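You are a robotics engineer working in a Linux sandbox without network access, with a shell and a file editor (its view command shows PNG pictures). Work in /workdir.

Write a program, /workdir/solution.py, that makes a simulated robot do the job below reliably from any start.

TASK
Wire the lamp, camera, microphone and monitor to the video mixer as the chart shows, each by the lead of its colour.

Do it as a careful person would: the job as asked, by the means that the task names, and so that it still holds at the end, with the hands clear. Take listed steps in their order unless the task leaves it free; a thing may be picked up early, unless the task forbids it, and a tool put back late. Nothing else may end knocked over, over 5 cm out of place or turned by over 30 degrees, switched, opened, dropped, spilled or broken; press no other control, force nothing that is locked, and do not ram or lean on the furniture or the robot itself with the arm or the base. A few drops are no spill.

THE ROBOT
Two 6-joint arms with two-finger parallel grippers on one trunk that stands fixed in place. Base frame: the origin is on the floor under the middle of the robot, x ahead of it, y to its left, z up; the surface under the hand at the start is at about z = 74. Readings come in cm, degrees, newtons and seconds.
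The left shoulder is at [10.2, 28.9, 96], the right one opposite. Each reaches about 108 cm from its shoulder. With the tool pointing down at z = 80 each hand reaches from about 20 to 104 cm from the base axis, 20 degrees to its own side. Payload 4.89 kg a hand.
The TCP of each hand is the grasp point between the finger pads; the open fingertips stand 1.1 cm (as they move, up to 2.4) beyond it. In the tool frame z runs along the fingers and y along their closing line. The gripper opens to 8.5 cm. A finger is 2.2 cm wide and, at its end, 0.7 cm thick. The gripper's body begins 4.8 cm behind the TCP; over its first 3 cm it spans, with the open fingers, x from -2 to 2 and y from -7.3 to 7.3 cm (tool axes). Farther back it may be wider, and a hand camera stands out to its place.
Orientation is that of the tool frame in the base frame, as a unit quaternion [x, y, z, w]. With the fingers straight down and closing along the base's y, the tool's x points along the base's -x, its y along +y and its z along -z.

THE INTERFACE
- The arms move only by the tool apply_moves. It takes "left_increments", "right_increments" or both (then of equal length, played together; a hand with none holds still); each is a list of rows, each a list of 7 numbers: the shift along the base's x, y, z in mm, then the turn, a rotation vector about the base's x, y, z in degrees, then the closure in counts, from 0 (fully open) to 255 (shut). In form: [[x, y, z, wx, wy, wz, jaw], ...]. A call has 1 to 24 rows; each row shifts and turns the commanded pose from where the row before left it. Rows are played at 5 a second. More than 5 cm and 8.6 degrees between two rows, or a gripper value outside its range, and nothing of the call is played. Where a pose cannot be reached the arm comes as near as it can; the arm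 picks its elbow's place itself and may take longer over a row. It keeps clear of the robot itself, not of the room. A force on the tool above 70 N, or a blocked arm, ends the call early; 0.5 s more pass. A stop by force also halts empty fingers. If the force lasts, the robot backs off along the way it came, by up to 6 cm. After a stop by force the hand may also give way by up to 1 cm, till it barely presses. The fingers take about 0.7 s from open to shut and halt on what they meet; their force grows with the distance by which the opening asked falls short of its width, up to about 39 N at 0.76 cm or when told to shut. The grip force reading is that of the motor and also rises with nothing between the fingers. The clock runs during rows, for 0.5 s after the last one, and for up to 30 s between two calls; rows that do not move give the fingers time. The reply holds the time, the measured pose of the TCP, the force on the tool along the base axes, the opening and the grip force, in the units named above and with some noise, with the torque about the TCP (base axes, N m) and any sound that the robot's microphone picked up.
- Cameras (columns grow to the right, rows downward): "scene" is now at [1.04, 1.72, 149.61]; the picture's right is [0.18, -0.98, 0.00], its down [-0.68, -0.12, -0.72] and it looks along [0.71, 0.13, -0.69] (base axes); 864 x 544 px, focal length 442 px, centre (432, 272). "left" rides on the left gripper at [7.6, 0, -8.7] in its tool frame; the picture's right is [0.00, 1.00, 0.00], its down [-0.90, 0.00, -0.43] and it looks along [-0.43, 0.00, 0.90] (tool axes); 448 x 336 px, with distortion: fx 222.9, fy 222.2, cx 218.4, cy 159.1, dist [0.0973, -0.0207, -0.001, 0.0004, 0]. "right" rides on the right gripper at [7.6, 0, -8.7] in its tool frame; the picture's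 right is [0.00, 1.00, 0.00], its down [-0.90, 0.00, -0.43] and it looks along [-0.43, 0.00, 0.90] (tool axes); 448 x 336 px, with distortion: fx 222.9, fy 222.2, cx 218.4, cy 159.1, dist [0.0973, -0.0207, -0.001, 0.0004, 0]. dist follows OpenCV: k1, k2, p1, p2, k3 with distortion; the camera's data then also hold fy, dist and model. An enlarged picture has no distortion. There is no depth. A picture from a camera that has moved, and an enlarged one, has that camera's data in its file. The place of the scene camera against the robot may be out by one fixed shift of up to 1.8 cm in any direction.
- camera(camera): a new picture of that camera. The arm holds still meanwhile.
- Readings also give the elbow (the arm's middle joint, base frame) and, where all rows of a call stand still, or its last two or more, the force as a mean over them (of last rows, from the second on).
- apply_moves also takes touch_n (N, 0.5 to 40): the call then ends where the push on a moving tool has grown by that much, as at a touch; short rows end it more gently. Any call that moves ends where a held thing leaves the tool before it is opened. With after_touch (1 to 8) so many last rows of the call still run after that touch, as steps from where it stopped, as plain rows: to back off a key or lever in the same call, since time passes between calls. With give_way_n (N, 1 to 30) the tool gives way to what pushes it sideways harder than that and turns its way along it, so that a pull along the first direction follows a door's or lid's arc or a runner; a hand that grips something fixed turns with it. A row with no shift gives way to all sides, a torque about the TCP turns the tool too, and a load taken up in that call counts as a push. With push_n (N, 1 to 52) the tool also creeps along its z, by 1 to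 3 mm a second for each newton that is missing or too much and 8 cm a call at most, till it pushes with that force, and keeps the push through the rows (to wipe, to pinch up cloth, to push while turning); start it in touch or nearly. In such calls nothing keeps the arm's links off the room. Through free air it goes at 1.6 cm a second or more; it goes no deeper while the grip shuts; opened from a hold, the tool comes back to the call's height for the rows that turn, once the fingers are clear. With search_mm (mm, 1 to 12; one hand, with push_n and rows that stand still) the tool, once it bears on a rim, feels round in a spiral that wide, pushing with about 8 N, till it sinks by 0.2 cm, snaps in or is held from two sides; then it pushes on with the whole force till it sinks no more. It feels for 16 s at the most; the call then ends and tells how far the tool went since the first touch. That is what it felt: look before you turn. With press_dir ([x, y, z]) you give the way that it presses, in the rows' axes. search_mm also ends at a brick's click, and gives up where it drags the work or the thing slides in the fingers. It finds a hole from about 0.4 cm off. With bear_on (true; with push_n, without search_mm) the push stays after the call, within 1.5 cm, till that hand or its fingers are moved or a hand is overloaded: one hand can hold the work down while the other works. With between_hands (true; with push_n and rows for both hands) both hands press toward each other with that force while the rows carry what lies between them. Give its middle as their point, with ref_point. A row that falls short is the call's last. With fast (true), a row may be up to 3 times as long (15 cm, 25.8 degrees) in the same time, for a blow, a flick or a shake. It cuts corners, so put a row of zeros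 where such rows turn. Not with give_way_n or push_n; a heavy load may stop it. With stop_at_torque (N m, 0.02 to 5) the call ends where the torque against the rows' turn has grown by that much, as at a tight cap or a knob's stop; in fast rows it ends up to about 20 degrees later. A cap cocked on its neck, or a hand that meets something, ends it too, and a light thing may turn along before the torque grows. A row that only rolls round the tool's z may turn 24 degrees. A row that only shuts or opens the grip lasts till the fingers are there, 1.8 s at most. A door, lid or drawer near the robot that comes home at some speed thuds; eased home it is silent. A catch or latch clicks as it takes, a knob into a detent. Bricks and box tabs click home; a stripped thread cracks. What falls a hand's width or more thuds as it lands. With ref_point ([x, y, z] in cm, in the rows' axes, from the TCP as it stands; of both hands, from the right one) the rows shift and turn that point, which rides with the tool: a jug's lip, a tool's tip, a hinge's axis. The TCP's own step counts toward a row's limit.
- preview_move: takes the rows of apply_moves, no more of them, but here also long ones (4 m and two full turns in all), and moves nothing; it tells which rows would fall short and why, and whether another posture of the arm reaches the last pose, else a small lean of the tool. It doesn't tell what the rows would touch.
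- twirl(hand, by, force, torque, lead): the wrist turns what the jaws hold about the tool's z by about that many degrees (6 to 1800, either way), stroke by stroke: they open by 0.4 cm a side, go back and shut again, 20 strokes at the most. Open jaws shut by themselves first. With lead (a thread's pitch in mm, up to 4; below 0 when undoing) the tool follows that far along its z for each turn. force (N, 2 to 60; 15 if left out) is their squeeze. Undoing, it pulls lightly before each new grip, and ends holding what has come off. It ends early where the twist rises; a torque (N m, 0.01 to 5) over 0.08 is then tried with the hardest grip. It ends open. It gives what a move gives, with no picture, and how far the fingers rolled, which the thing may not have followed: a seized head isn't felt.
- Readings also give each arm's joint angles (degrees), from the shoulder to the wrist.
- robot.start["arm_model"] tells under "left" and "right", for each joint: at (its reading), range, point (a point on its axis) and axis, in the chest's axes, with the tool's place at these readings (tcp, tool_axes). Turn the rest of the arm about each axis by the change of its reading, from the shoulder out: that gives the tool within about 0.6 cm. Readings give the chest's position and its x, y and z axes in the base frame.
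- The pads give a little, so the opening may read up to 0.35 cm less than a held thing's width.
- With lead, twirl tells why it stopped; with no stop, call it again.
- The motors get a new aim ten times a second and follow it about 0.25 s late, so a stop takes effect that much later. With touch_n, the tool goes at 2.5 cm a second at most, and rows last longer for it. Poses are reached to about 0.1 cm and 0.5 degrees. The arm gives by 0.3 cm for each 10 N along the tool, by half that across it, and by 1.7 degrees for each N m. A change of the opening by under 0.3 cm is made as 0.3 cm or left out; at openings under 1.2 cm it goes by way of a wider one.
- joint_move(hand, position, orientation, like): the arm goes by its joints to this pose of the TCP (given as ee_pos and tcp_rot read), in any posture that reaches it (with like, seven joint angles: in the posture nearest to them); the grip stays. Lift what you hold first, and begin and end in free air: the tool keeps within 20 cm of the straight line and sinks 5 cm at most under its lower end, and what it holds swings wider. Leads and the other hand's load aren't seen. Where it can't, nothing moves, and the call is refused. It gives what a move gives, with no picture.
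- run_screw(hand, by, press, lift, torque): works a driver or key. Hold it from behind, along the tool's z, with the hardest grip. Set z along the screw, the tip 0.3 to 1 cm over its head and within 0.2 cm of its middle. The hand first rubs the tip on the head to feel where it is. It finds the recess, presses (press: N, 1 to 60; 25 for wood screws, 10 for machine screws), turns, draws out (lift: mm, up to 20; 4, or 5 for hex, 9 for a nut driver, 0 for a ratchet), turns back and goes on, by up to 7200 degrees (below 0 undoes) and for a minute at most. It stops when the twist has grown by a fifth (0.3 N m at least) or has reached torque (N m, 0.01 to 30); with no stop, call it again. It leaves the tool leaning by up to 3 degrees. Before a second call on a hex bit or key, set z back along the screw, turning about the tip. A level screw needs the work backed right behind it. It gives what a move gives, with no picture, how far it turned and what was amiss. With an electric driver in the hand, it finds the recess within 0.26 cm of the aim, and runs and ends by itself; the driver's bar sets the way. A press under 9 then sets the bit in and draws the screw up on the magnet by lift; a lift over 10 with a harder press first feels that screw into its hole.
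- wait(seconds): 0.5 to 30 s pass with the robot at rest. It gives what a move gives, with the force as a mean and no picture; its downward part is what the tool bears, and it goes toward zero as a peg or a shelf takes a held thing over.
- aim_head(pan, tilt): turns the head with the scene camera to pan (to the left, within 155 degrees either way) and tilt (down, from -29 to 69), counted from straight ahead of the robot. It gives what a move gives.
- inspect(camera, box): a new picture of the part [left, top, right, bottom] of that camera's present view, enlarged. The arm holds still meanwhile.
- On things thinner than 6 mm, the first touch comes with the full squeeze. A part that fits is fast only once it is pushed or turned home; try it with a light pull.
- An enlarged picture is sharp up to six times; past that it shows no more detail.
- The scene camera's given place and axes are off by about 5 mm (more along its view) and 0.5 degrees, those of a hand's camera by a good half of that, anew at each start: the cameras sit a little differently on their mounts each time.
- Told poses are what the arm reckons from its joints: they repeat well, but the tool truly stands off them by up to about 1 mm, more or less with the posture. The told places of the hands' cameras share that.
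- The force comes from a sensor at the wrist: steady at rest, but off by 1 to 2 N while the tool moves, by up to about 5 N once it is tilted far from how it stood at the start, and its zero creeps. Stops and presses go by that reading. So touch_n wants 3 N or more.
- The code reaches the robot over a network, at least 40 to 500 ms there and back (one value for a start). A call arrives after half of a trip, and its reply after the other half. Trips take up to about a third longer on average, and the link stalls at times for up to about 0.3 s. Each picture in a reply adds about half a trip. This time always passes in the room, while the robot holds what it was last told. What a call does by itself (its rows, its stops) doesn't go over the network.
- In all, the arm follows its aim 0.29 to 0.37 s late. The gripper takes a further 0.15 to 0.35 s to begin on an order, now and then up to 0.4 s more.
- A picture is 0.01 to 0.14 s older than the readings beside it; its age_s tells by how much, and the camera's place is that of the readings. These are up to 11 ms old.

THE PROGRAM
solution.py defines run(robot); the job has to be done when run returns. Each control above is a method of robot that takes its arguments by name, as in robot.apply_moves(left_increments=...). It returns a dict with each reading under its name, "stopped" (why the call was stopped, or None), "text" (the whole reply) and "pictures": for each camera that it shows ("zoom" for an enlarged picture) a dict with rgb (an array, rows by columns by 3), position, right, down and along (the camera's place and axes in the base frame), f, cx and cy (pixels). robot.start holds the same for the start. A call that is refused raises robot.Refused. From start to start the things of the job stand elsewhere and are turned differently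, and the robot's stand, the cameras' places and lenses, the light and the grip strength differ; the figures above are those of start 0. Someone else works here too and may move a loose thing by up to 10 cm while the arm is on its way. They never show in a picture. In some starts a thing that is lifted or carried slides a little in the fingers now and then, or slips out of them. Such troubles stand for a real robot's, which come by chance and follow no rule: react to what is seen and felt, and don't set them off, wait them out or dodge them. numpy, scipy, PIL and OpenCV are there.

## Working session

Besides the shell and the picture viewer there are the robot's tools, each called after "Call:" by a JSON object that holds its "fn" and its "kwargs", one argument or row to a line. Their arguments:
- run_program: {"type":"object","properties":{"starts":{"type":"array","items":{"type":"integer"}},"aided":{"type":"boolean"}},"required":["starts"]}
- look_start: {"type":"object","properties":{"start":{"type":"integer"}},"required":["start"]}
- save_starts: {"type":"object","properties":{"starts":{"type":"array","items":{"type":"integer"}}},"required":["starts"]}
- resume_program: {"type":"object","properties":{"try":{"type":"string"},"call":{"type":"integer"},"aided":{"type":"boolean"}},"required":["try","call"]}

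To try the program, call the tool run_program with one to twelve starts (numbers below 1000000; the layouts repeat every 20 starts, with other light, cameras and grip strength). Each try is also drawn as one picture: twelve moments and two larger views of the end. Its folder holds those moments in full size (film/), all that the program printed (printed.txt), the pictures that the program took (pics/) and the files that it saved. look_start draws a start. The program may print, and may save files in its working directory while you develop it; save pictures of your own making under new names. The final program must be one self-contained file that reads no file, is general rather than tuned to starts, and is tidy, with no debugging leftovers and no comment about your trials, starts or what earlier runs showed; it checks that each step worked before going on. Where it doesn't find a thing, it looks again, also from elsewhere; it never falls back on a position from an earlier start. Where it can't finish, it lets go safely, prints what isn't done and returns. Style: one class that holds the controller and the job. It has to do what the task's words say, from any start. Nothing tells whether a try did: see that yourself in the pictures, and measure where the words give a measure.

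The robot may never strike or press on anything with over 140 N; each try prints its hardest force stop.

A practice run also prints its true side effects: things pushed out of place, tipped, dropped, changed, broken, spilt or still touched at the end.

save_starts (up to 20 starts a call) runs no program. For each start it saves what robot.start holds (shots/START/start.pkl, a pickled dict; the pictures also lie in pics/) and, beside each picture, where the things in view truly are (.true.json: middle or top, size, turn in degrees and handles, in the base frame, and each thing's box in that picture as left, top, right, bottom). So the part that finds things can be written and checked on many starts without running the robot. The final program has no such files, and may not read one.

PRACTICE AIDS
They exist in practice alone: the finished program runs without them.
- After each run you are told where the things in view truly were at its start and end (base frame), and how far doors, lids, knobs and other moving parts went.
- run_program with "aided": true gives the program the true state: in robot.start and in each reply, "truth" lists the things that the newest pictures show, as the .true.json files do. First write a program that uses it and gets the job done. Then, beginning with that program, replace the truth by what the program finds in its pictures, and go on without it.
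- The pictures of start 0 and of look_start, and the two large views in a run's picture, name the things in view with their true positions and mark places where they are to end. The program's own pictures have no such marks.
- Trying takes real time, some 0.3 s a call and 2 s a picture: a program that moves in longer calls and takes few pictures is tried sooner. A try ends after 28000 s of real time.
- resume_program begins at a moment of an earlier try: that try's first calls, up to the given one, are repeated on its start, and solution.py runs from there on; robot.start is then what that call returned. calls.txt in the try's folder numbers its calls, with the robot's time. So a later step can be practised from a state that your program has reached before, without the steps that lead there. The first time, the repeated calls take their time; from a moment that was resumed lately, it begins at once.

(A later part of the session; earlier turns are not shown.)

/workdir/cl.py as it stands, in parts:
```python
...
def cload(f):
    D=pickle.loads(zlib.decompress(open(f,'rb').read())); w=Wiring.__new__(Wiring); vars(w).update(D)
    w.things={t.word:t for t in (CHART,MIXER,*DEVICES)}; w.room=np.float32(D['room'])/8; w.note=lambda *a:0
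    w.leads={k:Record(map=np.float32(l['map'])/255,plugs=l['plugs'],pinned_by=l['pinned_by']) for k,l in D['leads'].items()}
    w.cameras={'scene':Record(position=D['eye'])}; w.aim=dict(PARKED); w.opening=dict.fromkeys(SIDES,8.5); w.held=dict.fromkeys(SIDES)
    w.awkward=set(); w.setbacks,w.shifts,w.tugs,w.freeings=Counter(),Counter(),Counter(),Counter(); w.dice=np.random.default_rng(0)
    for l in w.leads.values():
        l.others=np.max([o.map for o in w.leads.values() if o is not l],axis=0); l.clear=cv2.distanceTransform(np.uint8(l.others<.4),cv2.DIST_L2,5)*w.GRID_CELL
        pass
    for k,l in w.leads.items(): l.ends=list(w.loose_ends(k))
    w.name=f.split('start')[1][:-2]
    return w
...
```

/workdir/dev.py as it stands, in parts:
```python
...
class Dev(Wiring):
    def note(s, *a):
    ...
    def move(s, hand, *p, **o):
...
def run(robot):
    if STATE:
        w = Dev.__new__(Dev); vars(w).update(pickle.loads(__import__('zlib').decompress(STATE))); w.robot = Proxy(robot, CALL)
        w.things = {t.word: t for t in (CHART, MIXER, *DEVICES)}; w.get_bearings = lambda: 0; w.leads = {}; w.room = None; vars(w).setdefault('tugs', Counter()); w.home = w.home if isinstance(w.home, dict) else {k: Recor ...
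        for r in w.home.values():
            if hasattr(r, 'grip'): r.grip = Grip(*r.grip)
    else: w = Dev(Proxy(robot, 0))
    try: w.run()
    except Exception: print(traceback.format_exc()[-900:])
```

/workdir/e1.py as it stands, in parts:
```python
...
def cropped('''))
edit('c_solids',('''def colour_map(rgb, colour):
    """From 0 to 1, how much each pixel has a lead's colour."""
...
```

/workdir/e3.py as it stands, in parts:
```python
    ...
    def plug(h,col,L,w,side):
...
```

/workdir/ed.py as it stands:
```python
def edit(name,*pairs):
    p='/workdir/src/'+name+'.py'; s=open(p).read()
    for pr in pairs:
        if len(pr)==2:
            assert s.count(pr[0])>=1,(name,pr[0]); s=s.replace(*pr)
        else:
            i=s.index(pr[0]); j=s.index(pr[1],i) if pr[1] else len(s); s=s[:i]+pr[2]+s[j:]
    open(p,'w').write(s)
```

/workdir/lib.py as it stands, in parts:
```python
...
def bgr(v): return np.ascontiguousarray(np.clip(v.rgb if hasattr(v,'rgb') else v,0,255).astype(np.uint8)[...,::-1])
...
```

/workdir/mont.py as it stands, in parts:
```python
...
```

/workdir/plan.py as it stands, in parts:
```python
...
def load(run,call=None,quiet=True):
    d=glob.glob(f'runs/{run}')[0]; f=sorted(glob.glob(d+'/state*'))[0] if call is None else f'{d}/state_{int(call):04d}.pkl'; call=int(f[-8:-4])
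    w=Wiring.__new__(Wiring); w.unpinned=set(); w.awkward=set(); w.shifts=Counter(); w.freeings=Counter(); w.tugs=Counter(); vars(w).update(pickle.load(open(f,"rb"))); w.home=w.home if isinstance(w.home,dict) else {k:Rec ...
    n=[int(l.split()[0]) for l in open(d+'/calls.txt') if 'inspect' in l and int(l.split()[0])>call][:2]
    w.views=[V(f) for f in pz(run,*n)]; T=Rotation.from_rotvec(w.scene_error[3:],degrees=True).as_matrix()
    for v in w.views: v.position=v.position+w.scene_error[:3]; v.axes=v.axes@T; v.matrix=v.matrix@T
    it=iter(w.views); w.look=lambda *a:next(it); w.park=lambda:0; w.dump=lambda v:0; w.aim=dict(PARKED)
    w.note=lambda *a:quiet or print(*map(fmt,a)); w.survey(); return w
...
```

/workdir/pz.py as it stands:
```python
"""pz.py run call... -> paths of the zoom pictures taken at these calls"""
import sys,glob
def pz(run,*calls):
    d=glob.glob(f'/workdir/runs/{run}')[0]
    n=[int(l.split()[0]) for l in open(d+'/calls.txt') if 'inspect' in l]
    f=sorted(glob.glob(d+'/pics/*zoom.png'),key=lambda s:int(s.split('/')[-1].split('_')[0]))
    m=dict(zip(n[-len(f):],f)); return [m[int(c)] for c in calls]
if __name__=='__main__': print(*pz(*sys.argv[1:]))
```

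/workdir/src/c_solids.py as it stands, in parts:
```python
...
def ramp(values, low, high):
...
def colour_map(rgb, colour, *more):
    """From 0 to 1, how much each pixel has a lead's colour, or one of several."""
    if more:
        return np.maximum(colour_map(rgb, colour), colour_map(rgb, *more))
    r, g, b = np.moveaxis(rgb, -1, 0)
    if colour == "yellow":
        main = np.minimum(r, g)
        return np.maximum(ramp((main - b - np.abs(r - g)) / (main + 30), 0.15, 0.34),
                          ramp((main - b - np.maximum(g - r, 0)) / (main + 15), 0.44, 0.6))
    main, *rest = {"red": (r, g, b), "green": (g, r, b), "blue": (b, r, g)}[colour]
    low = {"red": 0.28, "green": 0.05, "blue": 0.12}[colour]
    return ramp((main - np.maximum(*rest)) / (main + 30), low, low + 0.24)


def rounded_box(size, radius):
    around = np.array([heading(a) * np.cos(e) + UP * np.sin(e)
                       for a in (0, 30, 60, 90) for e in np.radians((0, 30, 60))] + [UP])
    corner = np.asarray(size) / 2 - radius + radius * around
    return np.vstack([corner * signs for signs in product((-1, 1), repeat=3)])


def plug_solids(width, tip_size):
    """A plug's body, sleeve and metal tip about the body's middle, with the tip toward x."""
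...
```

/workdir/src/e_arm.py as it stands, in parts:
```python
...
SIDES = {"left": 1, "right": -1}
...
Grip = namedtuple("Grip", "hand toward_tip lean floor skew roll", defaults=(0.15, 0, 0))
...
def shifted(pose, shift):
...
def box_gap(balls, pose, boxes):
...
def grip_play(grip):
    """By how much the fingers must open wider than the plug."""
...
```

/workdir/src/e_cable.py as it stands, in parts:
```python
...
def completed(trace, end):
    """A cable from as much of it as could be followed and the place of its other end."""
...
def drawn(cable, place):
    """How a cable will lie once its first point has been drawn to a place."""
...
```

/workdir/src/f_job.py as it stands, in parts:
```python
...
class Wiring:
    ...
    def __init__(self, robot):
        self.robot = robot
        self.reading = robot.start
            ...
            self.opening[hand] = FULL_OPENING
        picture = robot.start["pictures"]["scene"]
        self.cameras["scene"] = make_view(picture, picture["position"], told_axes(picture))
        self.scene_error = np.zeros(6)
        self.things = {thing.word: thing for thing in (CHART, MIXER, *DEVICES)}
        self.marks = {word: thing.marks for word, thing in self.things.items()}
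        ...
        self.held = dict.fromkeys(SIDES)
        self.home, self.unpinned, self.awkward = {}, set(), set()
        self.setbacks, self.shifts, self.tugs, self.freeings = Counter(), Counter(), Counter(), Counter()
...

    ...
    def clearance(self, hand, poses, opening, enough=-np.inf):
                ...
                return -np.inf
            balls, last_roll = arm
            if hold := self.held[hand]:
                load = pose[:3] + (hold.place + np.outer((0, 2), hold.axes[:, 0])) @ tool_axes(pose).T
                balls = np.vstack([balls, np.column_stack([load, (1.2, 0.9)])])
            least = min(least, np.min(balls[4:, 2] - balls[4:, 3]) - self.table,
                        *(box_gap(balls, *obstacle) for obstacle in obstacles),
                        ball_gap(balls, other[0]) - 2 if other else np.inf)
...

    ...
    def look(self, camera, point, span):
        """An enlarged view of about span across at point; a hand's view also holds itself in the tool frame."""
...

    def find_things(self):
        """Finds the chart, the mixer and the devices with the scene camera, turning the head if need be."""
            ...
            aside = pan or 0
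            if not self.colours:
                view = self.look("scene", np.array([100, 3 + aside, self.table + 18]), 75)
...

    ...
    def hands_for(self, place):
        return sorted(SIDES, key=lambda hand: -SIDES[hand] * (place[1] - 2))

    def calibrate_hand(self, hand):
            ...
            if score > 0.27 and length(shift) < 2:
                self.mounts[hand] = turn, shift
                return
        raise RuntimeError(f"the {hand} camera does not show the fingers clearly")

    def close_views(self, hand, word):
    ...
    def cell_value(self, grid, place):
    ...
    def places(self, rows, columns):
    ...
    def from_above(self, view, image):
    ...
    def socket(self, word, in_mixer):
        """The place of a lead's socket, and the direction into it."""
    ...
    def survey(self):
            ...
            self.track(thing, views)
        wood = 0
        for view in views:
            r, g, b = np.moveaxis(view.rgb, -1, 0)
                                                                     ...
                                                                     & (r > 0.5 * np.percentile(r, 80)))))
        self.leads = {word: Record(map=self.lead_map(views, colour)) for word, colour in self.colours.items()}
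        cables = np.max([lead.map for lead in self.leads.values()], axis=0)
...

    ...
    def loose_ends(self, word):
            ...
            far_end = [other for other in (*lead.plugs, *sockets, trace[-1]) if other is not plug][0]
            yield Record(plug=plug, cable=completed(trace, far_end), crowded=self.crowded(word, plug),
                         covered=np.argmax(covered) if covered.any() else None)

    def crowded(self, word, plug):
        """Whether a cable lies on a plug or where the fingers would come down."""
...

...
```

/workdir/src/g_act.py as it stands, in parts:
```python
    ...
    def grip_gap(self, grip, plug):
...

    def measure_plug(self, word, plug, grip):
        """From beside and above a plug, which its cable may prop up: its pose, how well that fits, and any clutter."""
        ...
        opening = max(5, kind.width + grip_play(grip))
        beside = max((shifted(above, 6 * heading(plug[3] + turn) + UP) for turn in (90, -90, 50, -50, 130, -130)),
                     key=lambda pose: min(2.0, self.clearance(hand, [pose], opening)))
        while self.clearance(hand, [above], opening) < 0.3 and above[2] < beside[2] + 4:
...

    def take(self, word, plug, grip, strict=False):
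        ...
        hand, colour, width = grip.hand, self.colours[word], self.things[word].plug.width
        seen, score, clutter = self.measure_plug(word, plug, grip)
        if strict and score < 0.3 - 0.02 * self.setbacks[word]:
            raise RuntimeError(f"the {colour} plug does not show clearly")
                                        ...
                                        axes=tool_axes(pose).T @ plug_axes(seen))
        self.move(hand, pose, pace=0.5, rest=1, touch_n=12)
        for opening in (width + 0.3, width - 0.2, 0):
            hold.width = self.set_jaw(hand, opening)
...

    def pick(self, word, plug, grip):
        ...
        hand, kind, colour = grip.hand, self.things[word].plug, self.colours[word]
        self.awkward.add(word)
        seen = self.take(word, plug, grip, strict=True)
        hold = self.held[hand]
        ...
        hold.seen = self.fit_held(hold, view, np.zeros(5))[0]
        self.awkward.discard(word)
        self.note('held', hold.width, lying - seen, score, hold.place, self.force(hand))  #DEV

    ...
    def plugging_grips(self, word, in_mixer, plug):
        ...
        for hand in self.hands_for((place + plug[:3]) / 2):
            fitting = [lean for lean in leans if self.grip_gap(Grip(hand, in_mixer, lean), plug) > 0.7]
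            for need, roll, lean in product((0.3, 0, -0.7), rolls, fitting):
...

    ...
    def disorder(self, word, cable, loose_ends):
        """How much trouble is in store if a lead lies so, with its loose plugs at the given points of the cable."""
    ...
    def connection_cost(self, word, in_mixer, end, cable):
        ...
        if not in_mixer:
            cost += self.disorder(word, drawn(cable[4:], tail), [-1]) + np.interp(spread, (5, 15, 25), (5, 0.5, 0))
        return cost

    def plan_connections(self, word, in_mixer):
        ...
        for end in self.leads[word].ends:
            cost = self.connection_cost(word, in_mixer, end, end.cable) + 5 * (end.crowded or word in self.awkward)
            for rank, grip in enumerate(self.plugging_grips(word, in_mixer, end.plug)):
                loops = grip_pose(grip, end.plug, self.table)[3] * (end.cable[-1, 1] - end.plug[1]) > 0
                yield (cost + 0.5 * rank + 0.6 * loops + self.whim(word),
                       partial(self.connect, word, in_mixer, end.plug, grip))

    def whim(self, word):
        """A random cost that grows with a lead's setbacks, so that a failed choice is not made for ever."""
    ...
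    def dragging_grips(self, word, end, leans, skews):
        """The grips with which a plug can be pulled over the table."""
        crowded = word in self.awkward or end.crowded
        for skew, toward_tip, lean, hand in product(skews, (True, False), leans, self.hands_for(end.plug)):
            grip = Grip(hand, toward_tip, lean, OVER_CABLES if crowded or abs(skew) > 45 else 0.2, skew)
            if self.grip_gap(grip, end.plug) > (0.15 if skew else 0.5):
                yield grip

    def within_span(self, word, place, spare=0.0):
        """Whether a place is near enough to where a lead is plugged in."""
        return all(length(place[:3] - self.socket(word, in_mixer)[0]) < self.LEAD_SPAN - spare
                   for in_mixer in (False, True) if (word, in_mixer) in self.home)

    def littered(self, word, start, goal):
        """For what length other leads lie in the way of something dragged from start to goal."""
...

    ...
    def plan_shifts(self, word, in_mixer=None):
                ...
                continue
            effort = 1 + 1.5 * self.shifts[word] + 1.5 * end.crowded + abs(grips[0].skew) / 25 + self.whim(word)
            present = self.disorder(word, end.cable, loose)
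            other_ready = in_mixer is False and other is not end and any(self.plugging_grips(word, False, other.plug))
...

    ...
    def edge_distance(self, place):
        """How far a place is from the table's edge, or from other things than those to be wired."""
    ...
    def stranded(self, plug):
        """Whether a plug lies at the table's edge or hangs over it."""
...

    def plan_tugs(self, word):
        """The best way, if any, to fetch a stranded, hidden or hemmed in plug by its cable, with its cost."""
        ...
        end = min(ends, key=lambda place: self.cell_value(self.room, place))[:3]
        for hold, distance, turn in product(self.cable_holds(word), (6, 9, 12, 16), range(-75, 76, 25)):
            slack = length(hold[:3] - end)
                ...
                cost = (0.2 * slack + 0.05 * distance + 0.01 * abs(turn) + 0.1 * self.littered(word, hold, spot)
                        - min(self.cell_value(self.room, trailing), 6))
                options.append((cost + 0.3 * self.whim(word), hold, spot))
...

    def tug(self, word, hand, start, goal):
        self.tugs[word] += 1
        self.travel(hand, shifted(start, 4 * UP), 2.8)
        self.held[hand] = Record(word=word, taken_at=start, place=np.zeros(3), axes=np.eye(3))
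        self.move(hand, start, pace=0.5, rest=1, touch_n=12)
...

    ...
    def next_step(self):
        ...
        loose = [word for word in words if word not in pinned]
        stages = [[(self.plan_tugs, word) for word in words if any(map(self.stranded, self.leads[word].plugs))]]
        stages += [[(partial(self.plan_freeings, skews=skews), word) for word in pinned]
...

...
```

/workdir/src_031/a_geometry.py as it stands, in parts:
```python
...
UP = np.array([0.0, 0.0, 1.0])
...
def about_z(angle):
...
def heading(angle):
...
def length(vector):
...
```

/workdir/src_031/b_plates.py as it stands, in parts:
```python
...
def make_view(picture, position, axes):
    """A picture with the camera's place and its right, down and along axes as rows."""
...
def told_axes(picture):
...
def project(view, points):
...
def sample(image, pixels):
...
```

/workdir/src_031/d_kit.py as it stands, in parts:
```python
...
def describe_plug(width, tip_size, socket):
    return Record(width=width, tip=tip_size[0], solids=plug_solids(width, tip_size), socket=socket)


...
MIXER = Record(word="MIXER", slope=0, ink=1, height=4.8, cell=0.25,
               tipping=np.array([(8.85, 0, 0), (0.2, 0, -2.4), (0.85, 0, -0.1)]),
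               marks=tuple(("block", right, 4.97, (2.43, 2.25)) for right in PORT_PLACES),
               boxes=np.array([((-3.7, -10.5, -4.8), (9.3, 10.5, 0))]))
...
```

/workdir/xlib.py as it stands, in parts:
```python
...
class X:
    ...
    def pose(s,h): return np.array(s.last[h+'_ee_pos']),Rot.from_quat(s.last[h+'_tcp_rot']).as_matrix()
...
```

View /workdir/my/a.png

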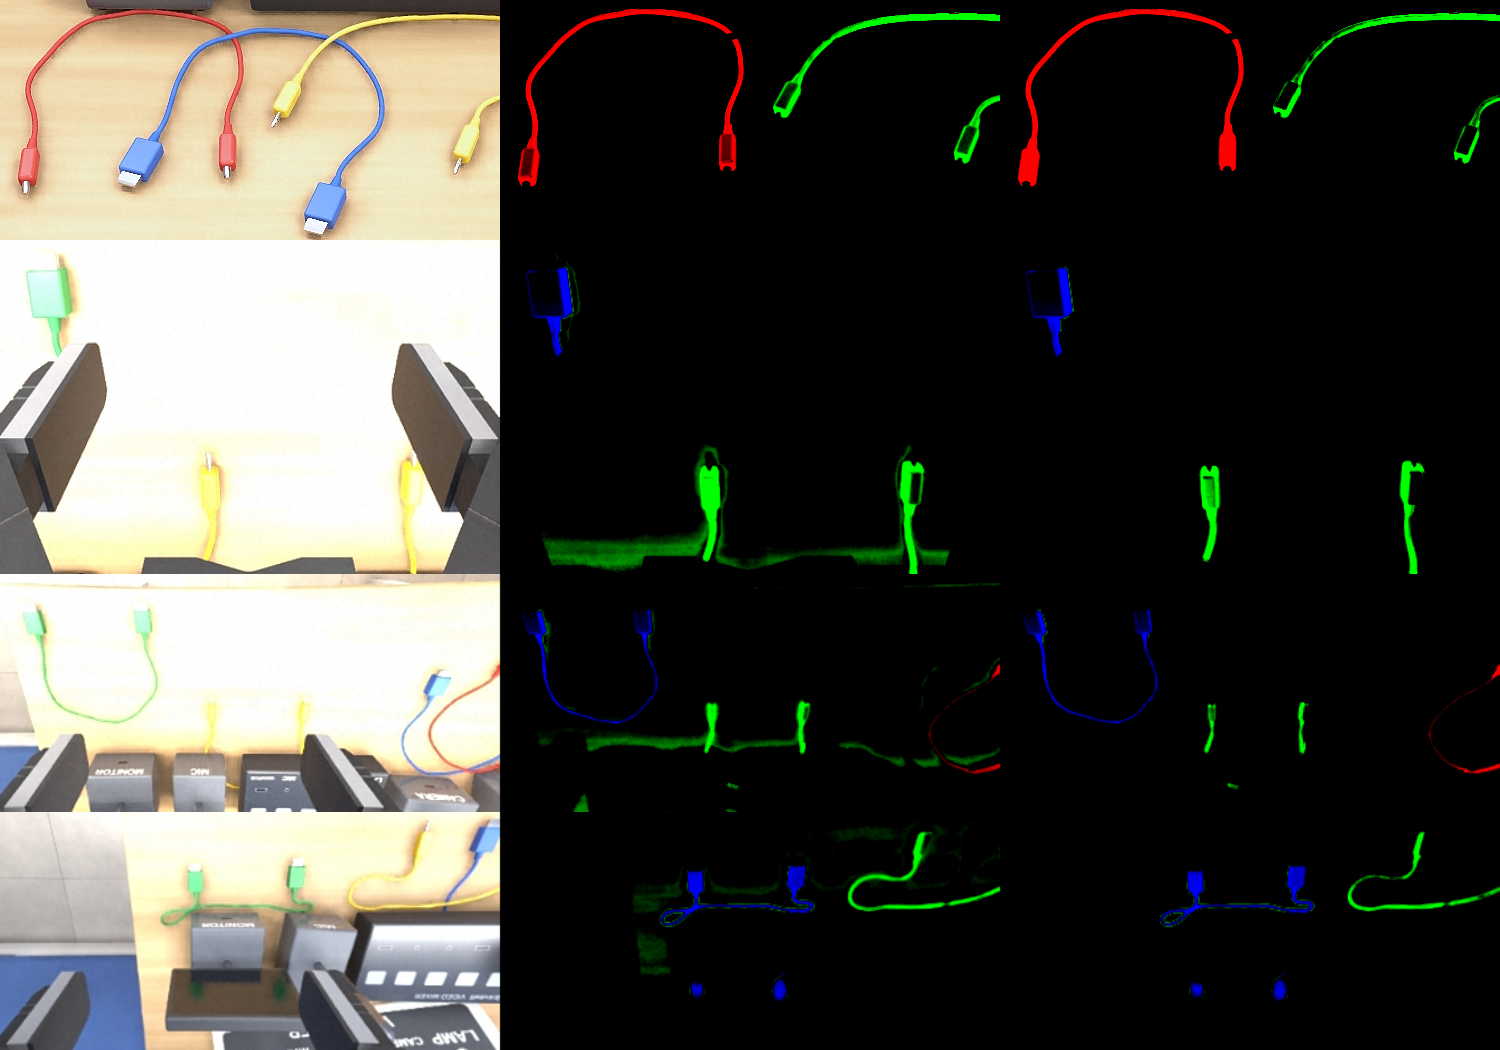

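```bash
cd /workdir && cp -r src src_038 && python - <<'E'
from ed import edit
edit('c_solids',("    return ramp((main - np.maximum(*rest)) / (main + 30), low, low + 0.24)\n",
"    glare = ramp(main, 215, 245)\n    return ramp((main - np.maximum(*rest)) / (main + 30), low, low + 0.24 - 0.13 * glare)\n"),
("def rounded_box(",'''def wood_map(rgb):
    """Which pixels show the table's top, washed out or not."""
    r, g, b = np.moveaxis(rgb, -1, 0)
    warmth = (r - b) / (r + 30) + 0.15 * ramp(g, 200, 230)
    return np.float32((warmth > 0.2) & (warmth < 0.55) & (g > 0.6 * r) & (r > 0.5 * np.percentile(r, 80)))


def rounded_box('''))
edit('f_job',
('''        picture = robot.start["pictures"]["scene"]
        self.cameras["scene"] = make_view(picture, picture["position"], told_axes(picture))
        self.scene_error = np.zeros(6)
''','''        self.scene_error, self.glare = np.zeros(6), Counter()
'''),
("self.home, self.unpinned, self.awkward = {}, set(), set()","self.home, self.unpinned, self.attempts = {}, set(), []"),
("    def find_things(self):","            if not self.colours:",'''    def turn_head(self, pan):
        """Aims the scene camera, and tells how bright the table before the robot then shows."""
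        self.robot.aim_head(pan=pan, tilt=47)
        picture = self.robot.camera(camera="scene")["pictures"]["scene"]
        view = self.cameras["scene"] = make_view(picture, picture["position"], told_axes(picture))
        patch = np.array(list(product(range(54, 62), range(-10, 20), [self.table])))
        return np.median(sample(view.rgb[..., 1], project(view, patch)))

    def find_things(self):
        """Finds the chart, the mixer and the devices. More of the bright arm in its view dims the scene camera."""
        for aside in (0, 12, -12):
            for pan in (10, 17, 24):
                if self.turn_head(pan + aside / 2) < 195:
                    break
'''),
("        wood = 0\n","        self.leads = {word","        wood = np.max([self.from_above(view, wood_map(view.rgb)) for view in views], axis=0)\n"),
("                self.mounts[hand] = turn, shift\n","                self.mounts[hand] = turn, shift\n                self.glare[hand] = ramp(np.percentile(view.rgb[..., 2], 70), 180, 240)\n                self.note('glare', hand, self.glare[hand], np.percentile(view.rgb, 70, axis=(0, 1)))  #DEV\n"),
("        return sorted(SIDES, key=lambda hand: -SIDES[hand] * (place[1] - 2))","        return sorted(SIDES, key=lambda hand: -SIDES[hand] * (place[1] - 2))"),
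('''            yield Record(plug=plug, cable=completed(trace, far_end), crowded=self.crowded(word, plug),
''','''            yield Record(plug=plug, cable=completed(trace, far_end), crowded=self.crowded(word, plug),
                         attempts=self.attempts_at(word, plug),
'''),
("    def crowded(self, word, plug):",'''    def attempts_at(self, word, place):
        """How often the fingers have gone for a lead at this place already."""
        return sum(other == word and length(spot - place[:2]) < 2 for other, spot in self.attempts)

    def crowded(self, word, plug):'''),
)
edit('g_act',
("    def measure_plug(self",'''    def hemmed_in(self, word, grip, plug):
        """Whether a finger would come down on another loose plug."""
        half = (self.things[word].plug.width + grip_play(grip)) / 2 + 0.35
        tips = np.array(list(product((-0.75, 0, 0.75), (-half, half), [0], [0.35])))
        tips[:, :3] = plug[:3] + tips[:, :3] @ about_z(plug[3] + grip.skew).T
        return any(box_gap(tips, other, self.things[name].plug.boxes) < 0.1
                   for name, lead in self.leads.items() for other in lead.plugs if length(other[:3] - plug[:3]) > 0.5)

    def measure_plug(self'''),
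("        beside = max((shifted(above, 6 * heading(plug[3] + turn) + UP) for turn in (90, -90, 50, -50, 130, -130)),\n",
 "        beside = max((shifted(above, about_z(plug[3]) @ offset) for offset in product((0, 4, -4), (6, -6), [1])),\n"),
("        seen, score, clutter = self.measure_plug(word, plug, grip)\n","        self.attempts.append((word, plug[:2]))\n        seen, score, clutter = self.measure_plug(word, plug, grip)\n"),
("        self.move(hand, pose, pace=0.5, rest=1, touch_n=12)\n        for opening","""        if not self.move(hand, pose, pace=0.5, rest=1, touch_n=12):
            if strict or self.aim[hand][2] > pose[2] + 0.3:
                raise RuntimeError(f"something is under the fingers at the {colour} plug")
            self.move(hand, shifted(self.aim[hand], 0.15 * UP))
        for opening"""),
("        self.awkward.add(word)\n        seen","        seen"),
("        self.awkward.discard(word)\n",""),
("                self.awkward.add(word)\n",""),
("            fitting = [lean","            if self.hemmed_in(word, Grip(hand, in_mixer, 0), plug):\n                return\n            fitting = [lean"),
("end.cable) + 5 * (end.crowded or word in self.awkward)","end.cable) + 5 * max(end.crowded, end.attempts)"),
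("cost + 0.5 * rank + 0.6 * loops","cost + 0.5 * rank + 2 * self.glare[grip.hand] + 0.6 * loops"),
("        crowded = word in self.awkward or end.crowded\n","        crowded = end.crowded or end.attempts\n"),
("            if self.grip_gap(grip, end.plug) > (0.15 if skew else 0.5):","            if not self.hemmed_in(word, grip, end.plug) and self.grip_gap(grip, end.plug) > (0.15 if skew else 0.5):"),
("            effort = 1 + 1.5 * self.shifts[word] + 1.5 * end.crowded + abs(grips[0].skew) / 25 + self.whim(word)\n",
"""            if end.attempts > 1:
                self.dice.shuffle(grips)
            effort = (1 + 1.5 * self.shifts[word] + 1.5 * end.crowded + end.attempts ** 2 / 2
                      + abs(grips[0].skew) / 25 + self.whim(word))
"""),
)
for f in ('dev.py','plan.py','cl.py'):
    s=open(f).read()
    s=s.replace("w.awkward=set();","w.attempts=[]; w.glare=Counter();").replace("vars(w).setdefault('tugs', Counter());","vars(w).setdefault('attempts', []); vars(w).setdefault('glare', Counter());")
    open(f,'w').write(s)
E
grep -n awkward src/*.py mock.py; python sh.py 038_start414; ls runs/038_start414/state*|tail -3
```

```text
32 free MON  68,-19@174 lT -35 0.20 0 
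66 shift MIC  66,-14@169 > 58,-7@-40 rT 0 0.55 0 
85 connect MIC F 69,-1@168 rF 20 0.15 0 +
116 connect LAM F 65,31@203 lF 20 0.15 0 +
145 shift MON  65,-33@207 > 60,-24@-60 rT 0 0.20 0 
164 connect MON F 56,-21@195 rF 20 0.15 0 +
194 shift CAM  68,21@183 > 57,21@0 lT 0 0.20 0 
213 connect CAM F 68,8@217 lF 20 0.15 0 +
242 connect MON T 59,-24@199 rT 34 0.15 0 +
272 connect LAM T 60,44@203 lT 34 0.15 0 +
302 connect MIC T 56,-7@76 rT 34 0.15 0 +
runs/038_start414/state_0269.pkl
runs/038_start414/state_0299.pkl
runs/038_start414/state_0330.pkl
```

```bash
cd /workdir && python - <<'E'
from ed import edit
edit('d_kit',("    return Record(width=width, tip=tip_size[0], solids=plug_solids(width, tip_size), socket=socket)",
"""    solids = plug_solids(width, tip_size)
    boxes = np.array([(solid.min(axis=0), solid.max(axis=0)) for solid in solids])
    return Record(width=width, tip=tip_size[0], solids=solids, boxes=boxes, socket=socket)"""))
from plan import *
w=load('038_start414',330); word='CAMERA'; lead=w.leads[word]
print(lead.plugs,w.socket(word,False)[0])
ends=[np.append(place, w.table) for place in w.places(*np.nonzero(lead.map > 0.5))[::10] if not w.within_span(word, np.append(place, w.table), w.LEAD_SPAN - 8)]
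end = min(ends, key=lambda place: w.cell_value(w.room, place))[:3]; print(len(ends),end)
cv2.imwrite('my/a.png',cv2.resize(np.hstack([bgr(np.max([w.from_above(v,v.rgb) for v in w.views],axis=0)),bgr(np.dstack([w.room*8,lead.map*255,lead.map*255]))]),None,fx=.6,fy=.6,interpolation=cv2.INTER_AREA))
E
```

```text
[] [73.55 23.18 76.95]
73 [110.    12.38  73.95]
```

View /workdir/my/a.png

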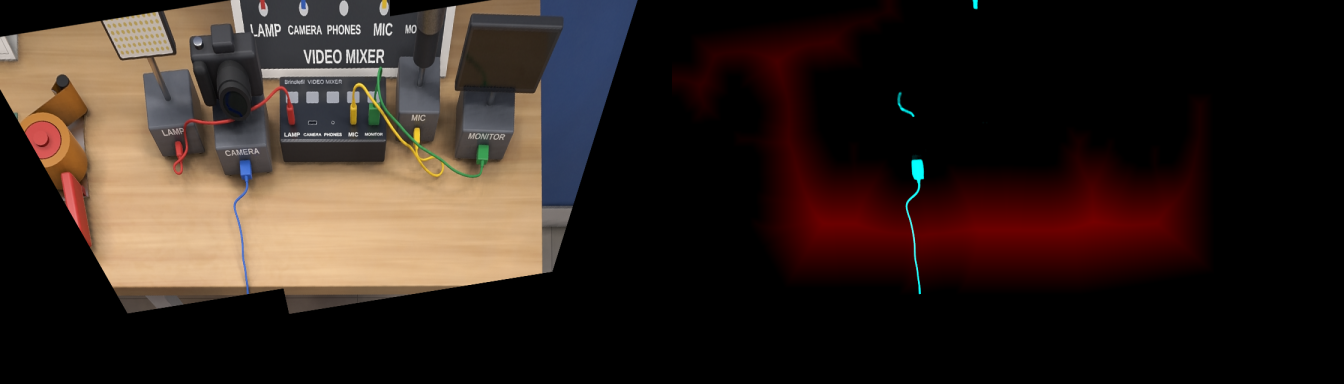

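```bash
cd /workdir && python - <<'E'
from ed import edit
edit('f_job',
("        views = [self.look(\"scene\", np.array([row[:, 0].mean() - 7","        for thing in (MIXER",'''        views = [self.look("scene", np.array([row[:, 0].mean() - 10, y, self.table]), 68)
                 for y in np.linspace(row[:, 1].max() - 2, row[:, 1].min() + 2, 3)]
'''),
("        sockets = [self.socket(*seat)[0] for seat in self.home if seat[0] == word]\n",""),
("(*lead.plugs, *sockets, trace[-1])","(*lead.plugs, *self.filled_sockets(word), trace[-1])"),
("    def survey(self):",'''    def filled_sockets(self, word):
        return [self.socket(word, in_mixer)[0] for in_mixer in (False, True) if (word, in_mixer) in self.home]

    def survey(self):'''))
edit('g_act',
("        return all(length(place[:3] - self.socket(word, in_mixer)[0])","    def littered",'''        return all(length(place[:3] - socket) < self.LEAD_SPAN - spare for socket in self.filled_sockets(word))

'''),
("    def plan_tugs(self, word):","        for hold, distance, turn in product(self.cable_holds",'''    def outermost_end(self, word):
        """A lead's loose plug that is nearest to the table's edge; for one that does not show, such a bit of cable."""
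        lead, sockets = self.leads[word], self.filled_sockets(word)
        ends = [plug[:3] for plug in lead.plugs]
        if len(ends) + len(sockets) < 2:
            bits = np.insert(self.places(*np.nonzero(lead.map > 0.5))[::10], 2, self.table, axis=1)
            ends += [bit for bit in bits if all(length(bit - socket) > 8 for socket in sockets)]
        return min(ends, key=self.edge_distance, default=None)

    def plan_tugs(self, word, only_stranded=False):
        """The best way, if any, to fetch a stranded, hidden or hemmed in plug by its cable, with its cost."""
        end, options = self.outermost_end(word), []
        if self.tugs[word] >= 5 or end is None or (only_stranded and not self.stranded(end)):
            return []
'''),
("                        - min(self.cell_value(self.room, trailing), 6))","                        + 2 * self.attempts_at(word, hold) - min(self.cell_value(self.room, trailing), 6))"),
("        self.tugs[word] += 1\n","        self.tugs[word] += 1\n        self.attempts.append((word, start[:2]))\n"),
("        stages = [[(self.plan_tugs, word) for word in words if any(map(self.stranded, self.leads[word].plugs))]]",
 "        stages = [[(partial(self.plan_tugs, only_stranded=True), word) for word in words]]"),
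("            cost += self.disorder(word, drawn(cable[4:], tail), [-1]) + np.interp(spread, (5, 15, 25), (5, 0.5, 0))\n",
 """            cost += (self.disorder(word, drawn(cable[4:], tail), [-1]) + np.interp(spread, (5, 15, 25), (5, 0.5, 0))
                     + 3 * ramp(spread, 24, 14) * ramp(self.edge_distance(cable[-1]), 13, 6))
"""),
("            least = min(least, np.min(balls[4:, 2] - balls[4:, 3]) - self.table,\n                        *(box","            least = min(least, *(box"),
) if 0 else None
E
python - <<'E'
import sys; sys.path.insert(0,'/workdir')
from ed import edit
edit('f_job',
("            balls, last_roll = arm\n","            balls, last_roll = arm\n            over_table = np.min(balls[4:, 2] - balls[4:, 3]) - self.table\n"),
("            least = min(least, np.min(balls[4:, 2] - balls[4:, 3]) - self.table,\n                        *(box","            least = min(least, over_table, *(box"))
edit('g_act',
("        return all(length(place[:3] - self.socket(word, in_mixer)[0])","    def littered",'''        return all(length(place[:3] - socket) < self.LEAD_SPAN - spare for socket in self.filled_sockets(word))

'''),
("    def plan_tugs(self, word):","        for hold, distance, turn in product(self.cable_holds",'''    def outermost_end(self, word):
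        """A lead's loose plug that is nearest to the table's edge; for one that does not show, such a bit of cable."""
        lead, sockets = self.leads[word], self.filled_sockets(word)
        ends = [plug[:3] for plug in lead.plugs]
        if len(ends) + len(sockets) < 2:
            bits = np.insert(self.places(*np.nonzero(lead.map > 0.5))[::10], 2, self.table, axis=1)
            ends += [bit for bit in bits if all(length(bit - socket) > 8 for socket in sockets)]
        return min(ends, key=self.edge_distance, default=None)

    def plan_tugs(self, word, only_stranded=False):
        """The best way, if any, to fetch a stranded, hidden or hemmed in plug by its cable, with its cost."""
        end, options = self.outermost_end(word), []
        if self.tugs[word] >= 5 or end is None or (only_stranded and not self.stranded(end)):
            return []
'''),
("                        - min(self.cell_value(self.room, trailing), 6))","                        + 2 * self.attempts_at(word, hold) - min(self.cell_value(self.room, trailing), 6))"),
("        self.tugs[word] += 1\n","        self.tugs[word] += 1\n        self.attempts.append((word, start[:2]))\n"),
("        stages = [[(self.plan_tugs, word) for word in words if any(map(self.stranded, self.leads[word].plugs))]]",
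 "        stages = [[(partial(self.plan_tugs, only_stranded=True), word) for word in words]]"),
("            cost += self.disorder(word, drawn(cable[4:], tail), [-1]) + np.interp(spread, (5, 15, 25), (5, 0.5, 0))\n",
 """            cost += (self.disorder(word, drawn(cable[4:], tail), [-1]) + np.interp(spread, (5, 15, 25), (5, 0.5, 0))
                     + 3 * ramp(spread, 24, 14) * ramp(self.edge_distance(cable[-1]), 13, 6))
"""))
s=open('/workdir/plan.py').read()
s=s.replace("if 'inspect' in l and int(l.split()[0])>call][:2]","if 'inspect' in l and 'scene' in l and call<int(l.split()[0])<call+7][:3]").replace("it=iter(w.views);","it=iter(w.views*2);")
open('/workdir/plan.py','w').write(s)
E
cd /workdir; grep -m2 inspect runs/038_start414/calls.txt | cut -c1-150; python plan.py 038_start414:330 038_start414:239 038_start417:30; python sh.py 038_start404; python sh.py 038_start412;  python sh.py 038_start418
```

```text
3 6.5 s inspect
4 8.1 s inspect

32 free CAM  66,8@179 rT -20 0.20 0 
76 shift MIC  64,15@181 > 62,5@80 lT 0 0.55 0  !the fingers missed the yellow plug
91 connect LAM F 63,34@186 lF 20 0.15 0 +
121 shift CAM  64,18@152 > 57,30@-60 lT 0 0.55 0  !the fingers missed the blue plug
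136 shift MIC  64,16@177 > 62,5@80 lT 0 0.55 0  !the fingers missed the yellow plug
151 shift MIC  63,15@181 > 61,4@80 lT 0 0.55 0  !the fingers missed the yellow plug
166 shift CAM  64,18@513 > 58,27@-60 lT 0 0.55 0  !the fingers missed the blue plug
181 shift MIC  63,15@176 > 61,2@80 lT 0 0.55 0  !the fingers missed the yellow plug
196 shift CAM  64,17@152 > 58,27@-60 lT 0 0.55 0  !the fingers missed the blue plug
211 shift MON  71,-28@182 > 63,-28@0 rT 0 0.20 0 
230 shift MON  70,-15@174 > 56,-15@0 rT 0 0.20 0 
249 connect MON F 63,-28@191 rF 20 0.15 0 +
279 shift MIC  63,15@177 > 61,5@80 lT 0 0.55 0  !the fingers missed the yellow plug

32 free MIC  66,6@162 rT -20 0.20 0 
64 free LAM  60,37@159 rT -20 0.20 35 
98 connect MIC F 56,6@186 rF 20 0.15 0 +
130 shift MON  60,-29@199 > 57,-11@-80 rT 0 0.20 0 
149 connect LAM F 65,52@136 lF 12 0.15 0 +
177 connect MON F 55,-15@201 rF 20 0.15 0 +
207 shift CAM  71,26@160 > 57,14@40 lT 0 0.20 0 
226 connect CAM F 66,13@164 lF 20 0.15 0 +
256 connect LAM T 54,36@104 lT 34 0.15 0 +
285 shift MON  67,-23@204 > 62,-23@0 rT 0 0.20 0 
304 connect MON T 62,-23@188 rT 34 0.15 0 +
335 connect MIC T 61,-7@143 rT 34 0.15 0 +
367 connect CAM T 60,18@250 lT 34 0.15 0 (.05:10)(.05:8)(.05:11)(.06:10)(.08:10)(.04:11)(.06:13)(.25:10)(.08:10) !the plug did not go in
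423 shift CAM  60,18@218 > 57,15@40 lT 0 0.55 0 
442 connect CAM T 58,16@199 lT 34 0.15 0 +

32 connect LAM F 58,48@184 lF 20 0.15 0 +
63 connect MON F 57,-9@179 rF 20 0.15 0 (-.03:16)(-.03:16)+
100 shift CAM  61,-3@190 > 58,14@-80 rT 0 0.20 0 
119 shift CAM  58,11@189 > 62,-12@100 lT 0 0.55 0 
139 shift CAM  55,10@176 > 59,-13@100 lT 0 0.20 0 
158 connect MIC F 70,-1@194 lF 12 0.15 0 (1.89:13) !the plug did not go in
200 connect CAM F 59,-13@280 lF 20 0.15 0 +
228 shift MIC  65,13@180 > 57,13@0 lT 0 0.55 0 
247 connect MIC F 67,0@224 rF 20 0.15 0 (1.82:15) !the plug did not go in
286 shift CAM  62,-2@154 > 58,5@-60 rT 0 0.20 0  !stopped in row 2 (right hand): the held thing left the tool;
302 shift MIC  67,-1@226 > 58,-16@60 rT 0 0.55 0 
321 connect MIC F 59,6@164 rF 20 0.15 0 +
353 connect LAM T 57,33@66 lT 34 0.15 0 +
384 connect MON T 55,-24@62 rT 34 0.15 0 +
415 shift CAM  62,-2@-4 > 58,1@-40 lT 0 0.55 0 
435 connect CAM T 60,0@316 lT 34 0.15 0 +
465 connect MIC T 58,-18@184 rT 34 0.15 0 (.11:11)(-.00:11)+Traceback (most recent call last):
  File "/workdir/plan.py", line 15, in <module>
    w=load(*a.split(':')); t=time.time(); s=w.next_step()
  File "/workdir/plan.py", line 12, in load
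    w.note=lambda *a:quiet or print(*map(fmt,a)); w.survey(); return w
                                                  ~~~~~~~~^^
  File "src", line 947, in survey
  File "/workdir/plan.py", line 11, in <lambda>
    it=iter(w.views*2); w.look=lambda *a:next(it); w.park=lambda:0; w.dump=lambda v:0; w.aim=dict(PARKED)
                                         ~~~~^^^^
StopIteration
```

```bash
cd /workdir && python - <<'E'
s=open('/workdir/plan.py').read()
s=s.replace("if 'inspect' in l and 'scene' in l and call<int(l.split()[0])<call+7][:3]","if 'inspect' in l and call<int(l.split()[0])][:3]; n=[k for i,k in enumerate(n) if k==n[0]+i]")
open('/workdir/plan.py','w').write(s)
E
python plan.py 038_start414:330 038_start414:239 038_start417:30 038_start404:73 038_start404:276; awk '$1>=367&&$1<=395' runs/038_start412/log.txt | grep -v lead | cut -c1-230; echo; grep -E " (miss|snap)" runs/038_start418/log.txt | cut -c1-200
```

```text
038_start414:330 0.1 tug (CAMERA, left, [52.26 23.77 76.45 7.38 0 0], [61.24 24.48 76.45 7.38 0 0]) [] []
038_start414:239 0.1 tug (CAMERA, left, [52.25 23.76 76.45 7.35 0 0], [61.22 24.47 76.45 7.35 0 0]) [] []
038_start417:30 5.1 connect (MONITOR, False, [56.04 -32.34 74.52 150.83 0], <right False 20 0.15 0 0>) [] []
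367 t714 weak plug CAMERA [60.58 21.74 74.58 201.76 0] 0.23
367 t714 options
367 t714 options
367 t714 options
367 t714 options
367 t714 options cCAM:4.4 sCAM:7.5 tCAM:25.6
367 t714 STEP connect CAMERA True [60.12 17.92 74.58 249.69 0] <left True 34 0.15 0 0>
369 t721 sight MIXER [78.36 9.87 78.78 0.36] [-0.04 0.02 0 0.27] 0.58
373 t726 pick CAMERA <left True 34 0.15 0 0> [-0.06 -0.06 0 -1.28 0] propped [-0.01 -0.01 -0.01 -0.01 -2.2] 0.00 0.49
379 t736 held 2.12 [-0 -0.01 0 0 0] 0.46 [-0.12 0 2.6] [1 -1.4 0.5]
381 t741 slide [-0.05 0 0 0 0] 0.33
383 t743 socket CAMERA True [0.12 0 0] 0.89
385 t746 try 0 0 0.00
386 t747 miss 0.05:10 [-1.5 0.3 9.5] [0 0 0]
388 t750 try 0 2 0.00
389 t752 miss 0.05:8 [-0.4 -0.1 8.1] [0 0 0]
391 t755 try 0 -2 -0.00
392 t756 miss 0.05:11 [-1.1 0.4 10.6] [0 0 0]
394 t759 try 0 4 0.00
395 t761 miss 0.06:10 [-1 0.4 9.8] [0 0 0]

57 t112 snap 0.36:2 0.49:5 0.64:7 0.78:13 1.15:8 [-7.8 -1.5 7.2] [-0 0.02 -0.45]
84 t164 miss -0.03:16 [-16.1 1.4 3.1] [0 0 0]
87 t169 miss -0.03:16 [-16.4 1.5 3] [0 0 0]
94 t178 snap 0.23:8 0.35:11 0.40:16 0.62:18 0.88:16 [-16.4 1.5 7] [-0.01 -0.05 -0.28]
187 t376 miss 0.33:5 0.53:5 0.81:6 0.84:13 0.90:18 0.99:21 1.47:13 1.65:15 1.89:13 [-13 -0.6 5.9] [-0 0.06 -0.77]
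222 t444 snap 0.35:7 0.45:11 0.82:7 [-7 -0.3 6.7] [0 -0.01 -0.25]
275 t537 miss 0.32:4 0.57:5 0.64:10 0.80:14 0.98:14 1.16:15 1.36:15 1.61:15 1.82:15 [-14.8 0 7.8] [0 -0.1 -0.56]
347 t675 snap 0.41:3 0.73:3 0.81:7 0.94:10 1.25:7 1.39:10 [-10.2 1.4 7.8] [0 -0.11 -0.46]
378 t730 snap 0.33:4 0.36:6 0.50:8 0.59:11 0.68:14 1.06:11 [0.7 0.7 11.1] [-0.03 0.07 0]
409 t787 snap 0.26:4 0.31:6 0.47:8 0.53:10 0.61:13 1.01:11 [0 -0.6 11] [-0.08 -0.08 0]
459 t880 snap 0.14:8 0.34:9 0.48:10 0.57:13 0.99:9 [-1.1 1.1 8.9] [-0.03 0.07 0]
485 t922 miss 0.11:7 0.11:11 [-3.3 -2.2 10.9] [0 0 0]
488 t926 miss -0.00:11 [-2.9 -1.8 10.7] [0 0 0]
497 t937 snap 0.35:3 0.47:6 0.75:5 0.82:7 0.88:9 0.94:12 1.41:8 [0.3 -1 8.1] [-0.01 -0.08 0]Traceback (most recent call last):
  File "/workdir/plan.py", line 15, in <module>
    w=load(*a.split(':')); t=time.time(); s=w.next_step()
  File "/workdir/plan.py", line 7, in load
    w=Wiring.__new__(Wiring); w.unpinned=set(); w.attempts=[]; w.glare=Counter(); w.shifts=Counter(); w.freeings=Counter(); w.tugs=Counter(); vars(w).update(pickle.load(open(f,"rb"))); w.home=w.home if isinstance(w.home,dict) else {k:Record(gap=0,presses=9) for k in w.home}; w.things={t.word:t for t in (CHART,MIXER,*DEVICES)}
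                                                                                                                                                                         ~~~~^^^^^^^^
FileNotFoundError: [Errno 2] No such file or directory: 'runs/038_start404/state_0073.pkl'
```

```bash
cd /workdir && awk '$1>=383&&$1<=420' runs/038_start412/moves.txt | cut -c1-125 | awk 'NR%3==2' | head -10; python mont.py my/a.png 4 380 $(python pz.py 038_start412 369 379 381 383) $(python pz.py 038_start412 $(grep -E "^4[45].* (sight|held|slide|socket)" runs/038_start412/log.txt | cut -d' ' -f1)); grep -E "^4[4-7].* (sight|held|slide|socket|snap)" runs/038_start412/log.txt;  awk '$1>=459&&$1<=461' runs/038_start412/moves.txt | cut -c1-125
```

```text
385 l [76.1 13.9 82.9 0.4 56.1 0] dev [-0.04 0.05 0.06] [0.2 0.1 0.2] F [6 -1 1]
388 l [76.3 13.9 82.9 0.4 56.1 0] dev [0.07 0.04 -0.04] [0.2 -0.1 0.2] F [6 -1 1]
391 l [75.9 13.9 82.9 0.4 56.1 0] dev [-0.01 -0.02 0.01] [0.3 -0 -0.2] F [6 -1 1]
394 l [76.5 13.9 82.9 0.4 56.1 0] dev [0 -0.01 0.06] [0.2 0 0.2] F [6 -1 1]
397 l [75.7 13.9 82.9 0.4 56.1 0] dev [0.02 -0 0.07] [0.2 0 -0.3] F [6 -1 1]
400 l [76.1 14 82.9 0.4 56.1 0] dev [0.02 -0.05 0.02] [-0.3 -0.1 -0.3] F [5 -1 0]
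403 l [76.1 13.7 82.9 0.4 56.1 0] dev [-0.06 0.08 -0.02] [0.2 0 -0.3] F [6 -1 2]
406 l [76.1 13.7 82.9 0.4 56.1 0] dev [0.01 -0.01 -0.03] [-0.2 -0.1 0.3] F [6 -1 1]
409 l [76.8 13.9 81.8 0.4 56.1 0] dev [0.03 -0.02 0.47] [0.3 -0.8 -0.1] F [5 -1 11]
412 l [75.5 13.9 82 0.4 56.1 0] dev [-0.02 -0 0.42] [0.3 -0.8 -0.2] F [5 -1 11]
444 t841 sight MIXER [78.35 9.85 78.78 0.32] [-0.01 -0.02 0 -0.04] 0.57
454 t854 held 2.07 [0.01 0.01 0 0 0] 0.49 [-0.03 0 2.41] [-0.7 -0.7 1]
456 t859 slide [-0.01 0 0 0 0] 0.44
458 t860 socket CAMERA True [0.12 0 0] 0.88
465 t869 snap 0.28:4 0.35:7 0.49:9 0.55:11 0.98:9 [0.8 0.5 8.9] [0.03 0.04 0]
459 l [76.3 13.8 84.7 0.3 56.3 0] dev [-0.02 -0.03 -0.01] [0.2 -0.3 0.3] F [6 -1 1]
460 l [76.3 13.8 82.9 0.3 56.3 0] dev [-0 0.03 -0.02] [-0.4 0.3 -0.3] F [6 -2 2]
461 l [76.3 13.8 82 0.3 56.3 0] dev [0.05 0 0.22] [0.1 -0.7 0.2] F [6 -1 6]
```

View /workdir/my/a.png

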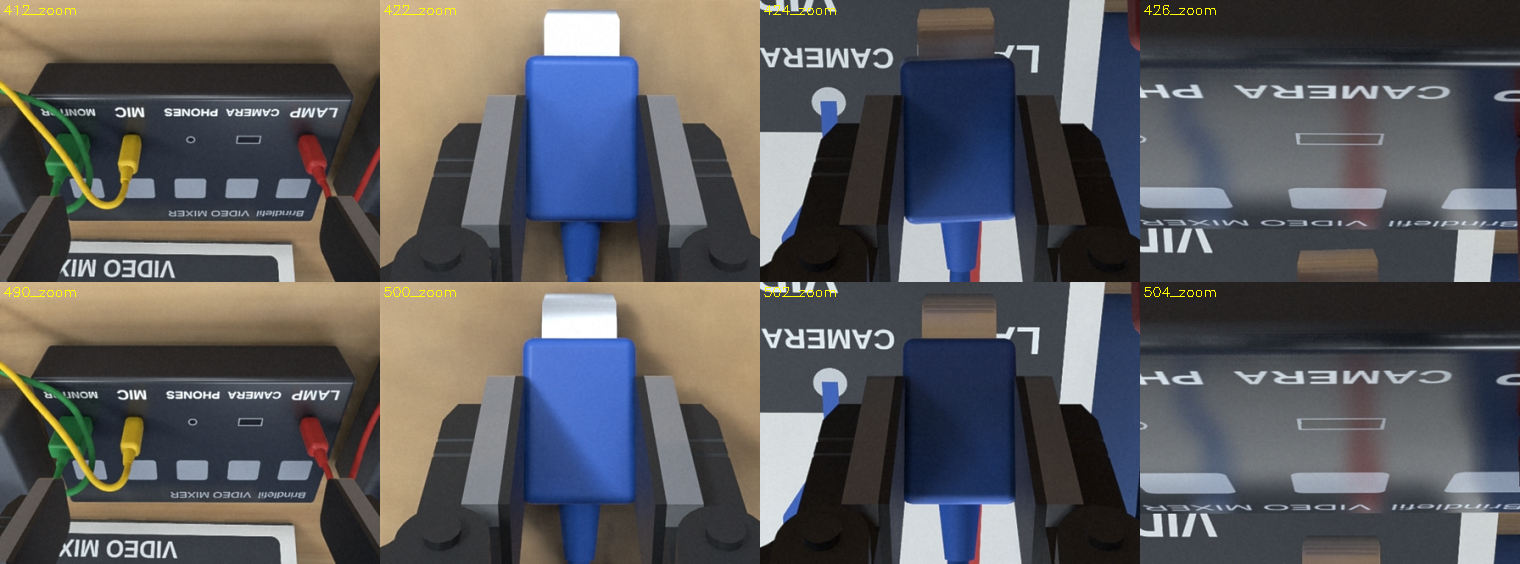

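```bash
cd /workdir && cat > t45.py <<'E'
import glob,sys,re
from collections import Counter,defaultdict
C=defaultdict(Counter)
for f in sorted(glob.glob(f'runs/{sys.argv[1]}*/log.txt')):
    for l in open(f):
        w=l.split()
        if w[2]=='STEP': key=(w[4][:3],w[5][0]); first=True
        if w[2] in('snap','miss'):
            tr=[tuple(map(float,x.split(':'))) for x in w if ':' in x]
            k='snap' if w[2]=='snap' else 'rim' if tr[-1][0]<.45 else 'slide' if tr[-1][1]<24 else 'jam'
            C[key][k+('1' if first else '')]+=1; first=False
            if key==('MIC','F') and len(sys.argv)>2: print(f[5:17],l.strip()[:150])
for k in sorted(C): print(k,dict(C[k]))
E
python t45.py 03[1-8]; python t45.py 03[2-8] v | grep start
```

```text
('CAM', 'F') {'snap1': 20}
('CAM', 'T') {'snap1': 14, 'rim1': 3, 'rim': 17, 'snap': 1}
('LAM', 'F') {'snap1': 20, 'slide1': 2}
('LAM', 'T') {'snap1': 17}
('MIC', 'F') {'snap1': 16, 'slide1': 4}
('MIC', 'T') {'jam1': 2, 'jam': 6, 'rim': 10, 'snap': 8, 'snap1': 10, 'rim1': 4}
('MON', 'F') {'snap1': 16, 'rim1': 3, 'slide': 1, 'rim': 2, 'snap': 2}
('MON', 'T') {'snap1': 13, 'rim1': 3, 'snap': 3, 'rim': 2}
038_start406 120 t235 snap 0.39:4 0.68:3 0.77:7 0.90:11 0.98:14 1.36:11 [-11 1.5 7.7] [0 0.13 -0.36]
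038_start408 229 t526 snap 0.44:1 0.67:3 0.82:5 1.13:4 1.21:7 1.30:10 1.68:8 [-7.6 1.4 7.2] [-0 0.05 -0.69]
038_start411 241 t471 snap 0.34:3 0.47:7 0.73:7 0.86:11 1.00:14 1.38:9 [-9.4 0.2 7.5] [-0 -0.07 -0.18]
038_start412 124 t264 snap 0.43:3 0.55:5 0.82:5 0.92:9 1.05:12 1.47:7 [-6.8 -0.3 7.1] [0 -0.06 -0.42]
038_start414 110 t244 snap 0.41:4 0.66:2 0.80:7 0.90:10 1.23:6 [-5.9 -1 5.8] [0 -0.05 -0.35]
038_start415 353 t737 snap 0.43:2 0.56:5 0.83:3 0.94:8 1.06:12 1.41:7 [-7.1 -1.7 6.1] [0.01 -0.08 -0.42]
038_start417 130 t270 snap 0.44:3 0.72:1 0.86:5 0.95:10 1.32:6 [-6.3 0.3 6.9] [-0 0.03 -0.33]
038_start418 187 t376 miss 0.33:5 0.53:5 0.81:6 0.84:13 0.90:18 0.99:21 1.47:13 1.65:15 1.89:13 [-13 -0.6 5.9] [-0 0.06 -0.77]
038_start418 275 t537 miss 0.32:4 0.57:5 0.64:10 0.80:14 0.98:14 1.16:15 1.36:15 1.61:15 1.82:15 [-14.8 0 7.8] [0 -0.1 -0.56]
038_start418 347 t675 snap 0.41:3 0.73:3 0.81:7 0.94:10 1.25:7 1.39:10 [-10.2 1.4 7.8] [0 -0.11 -0.46]
```

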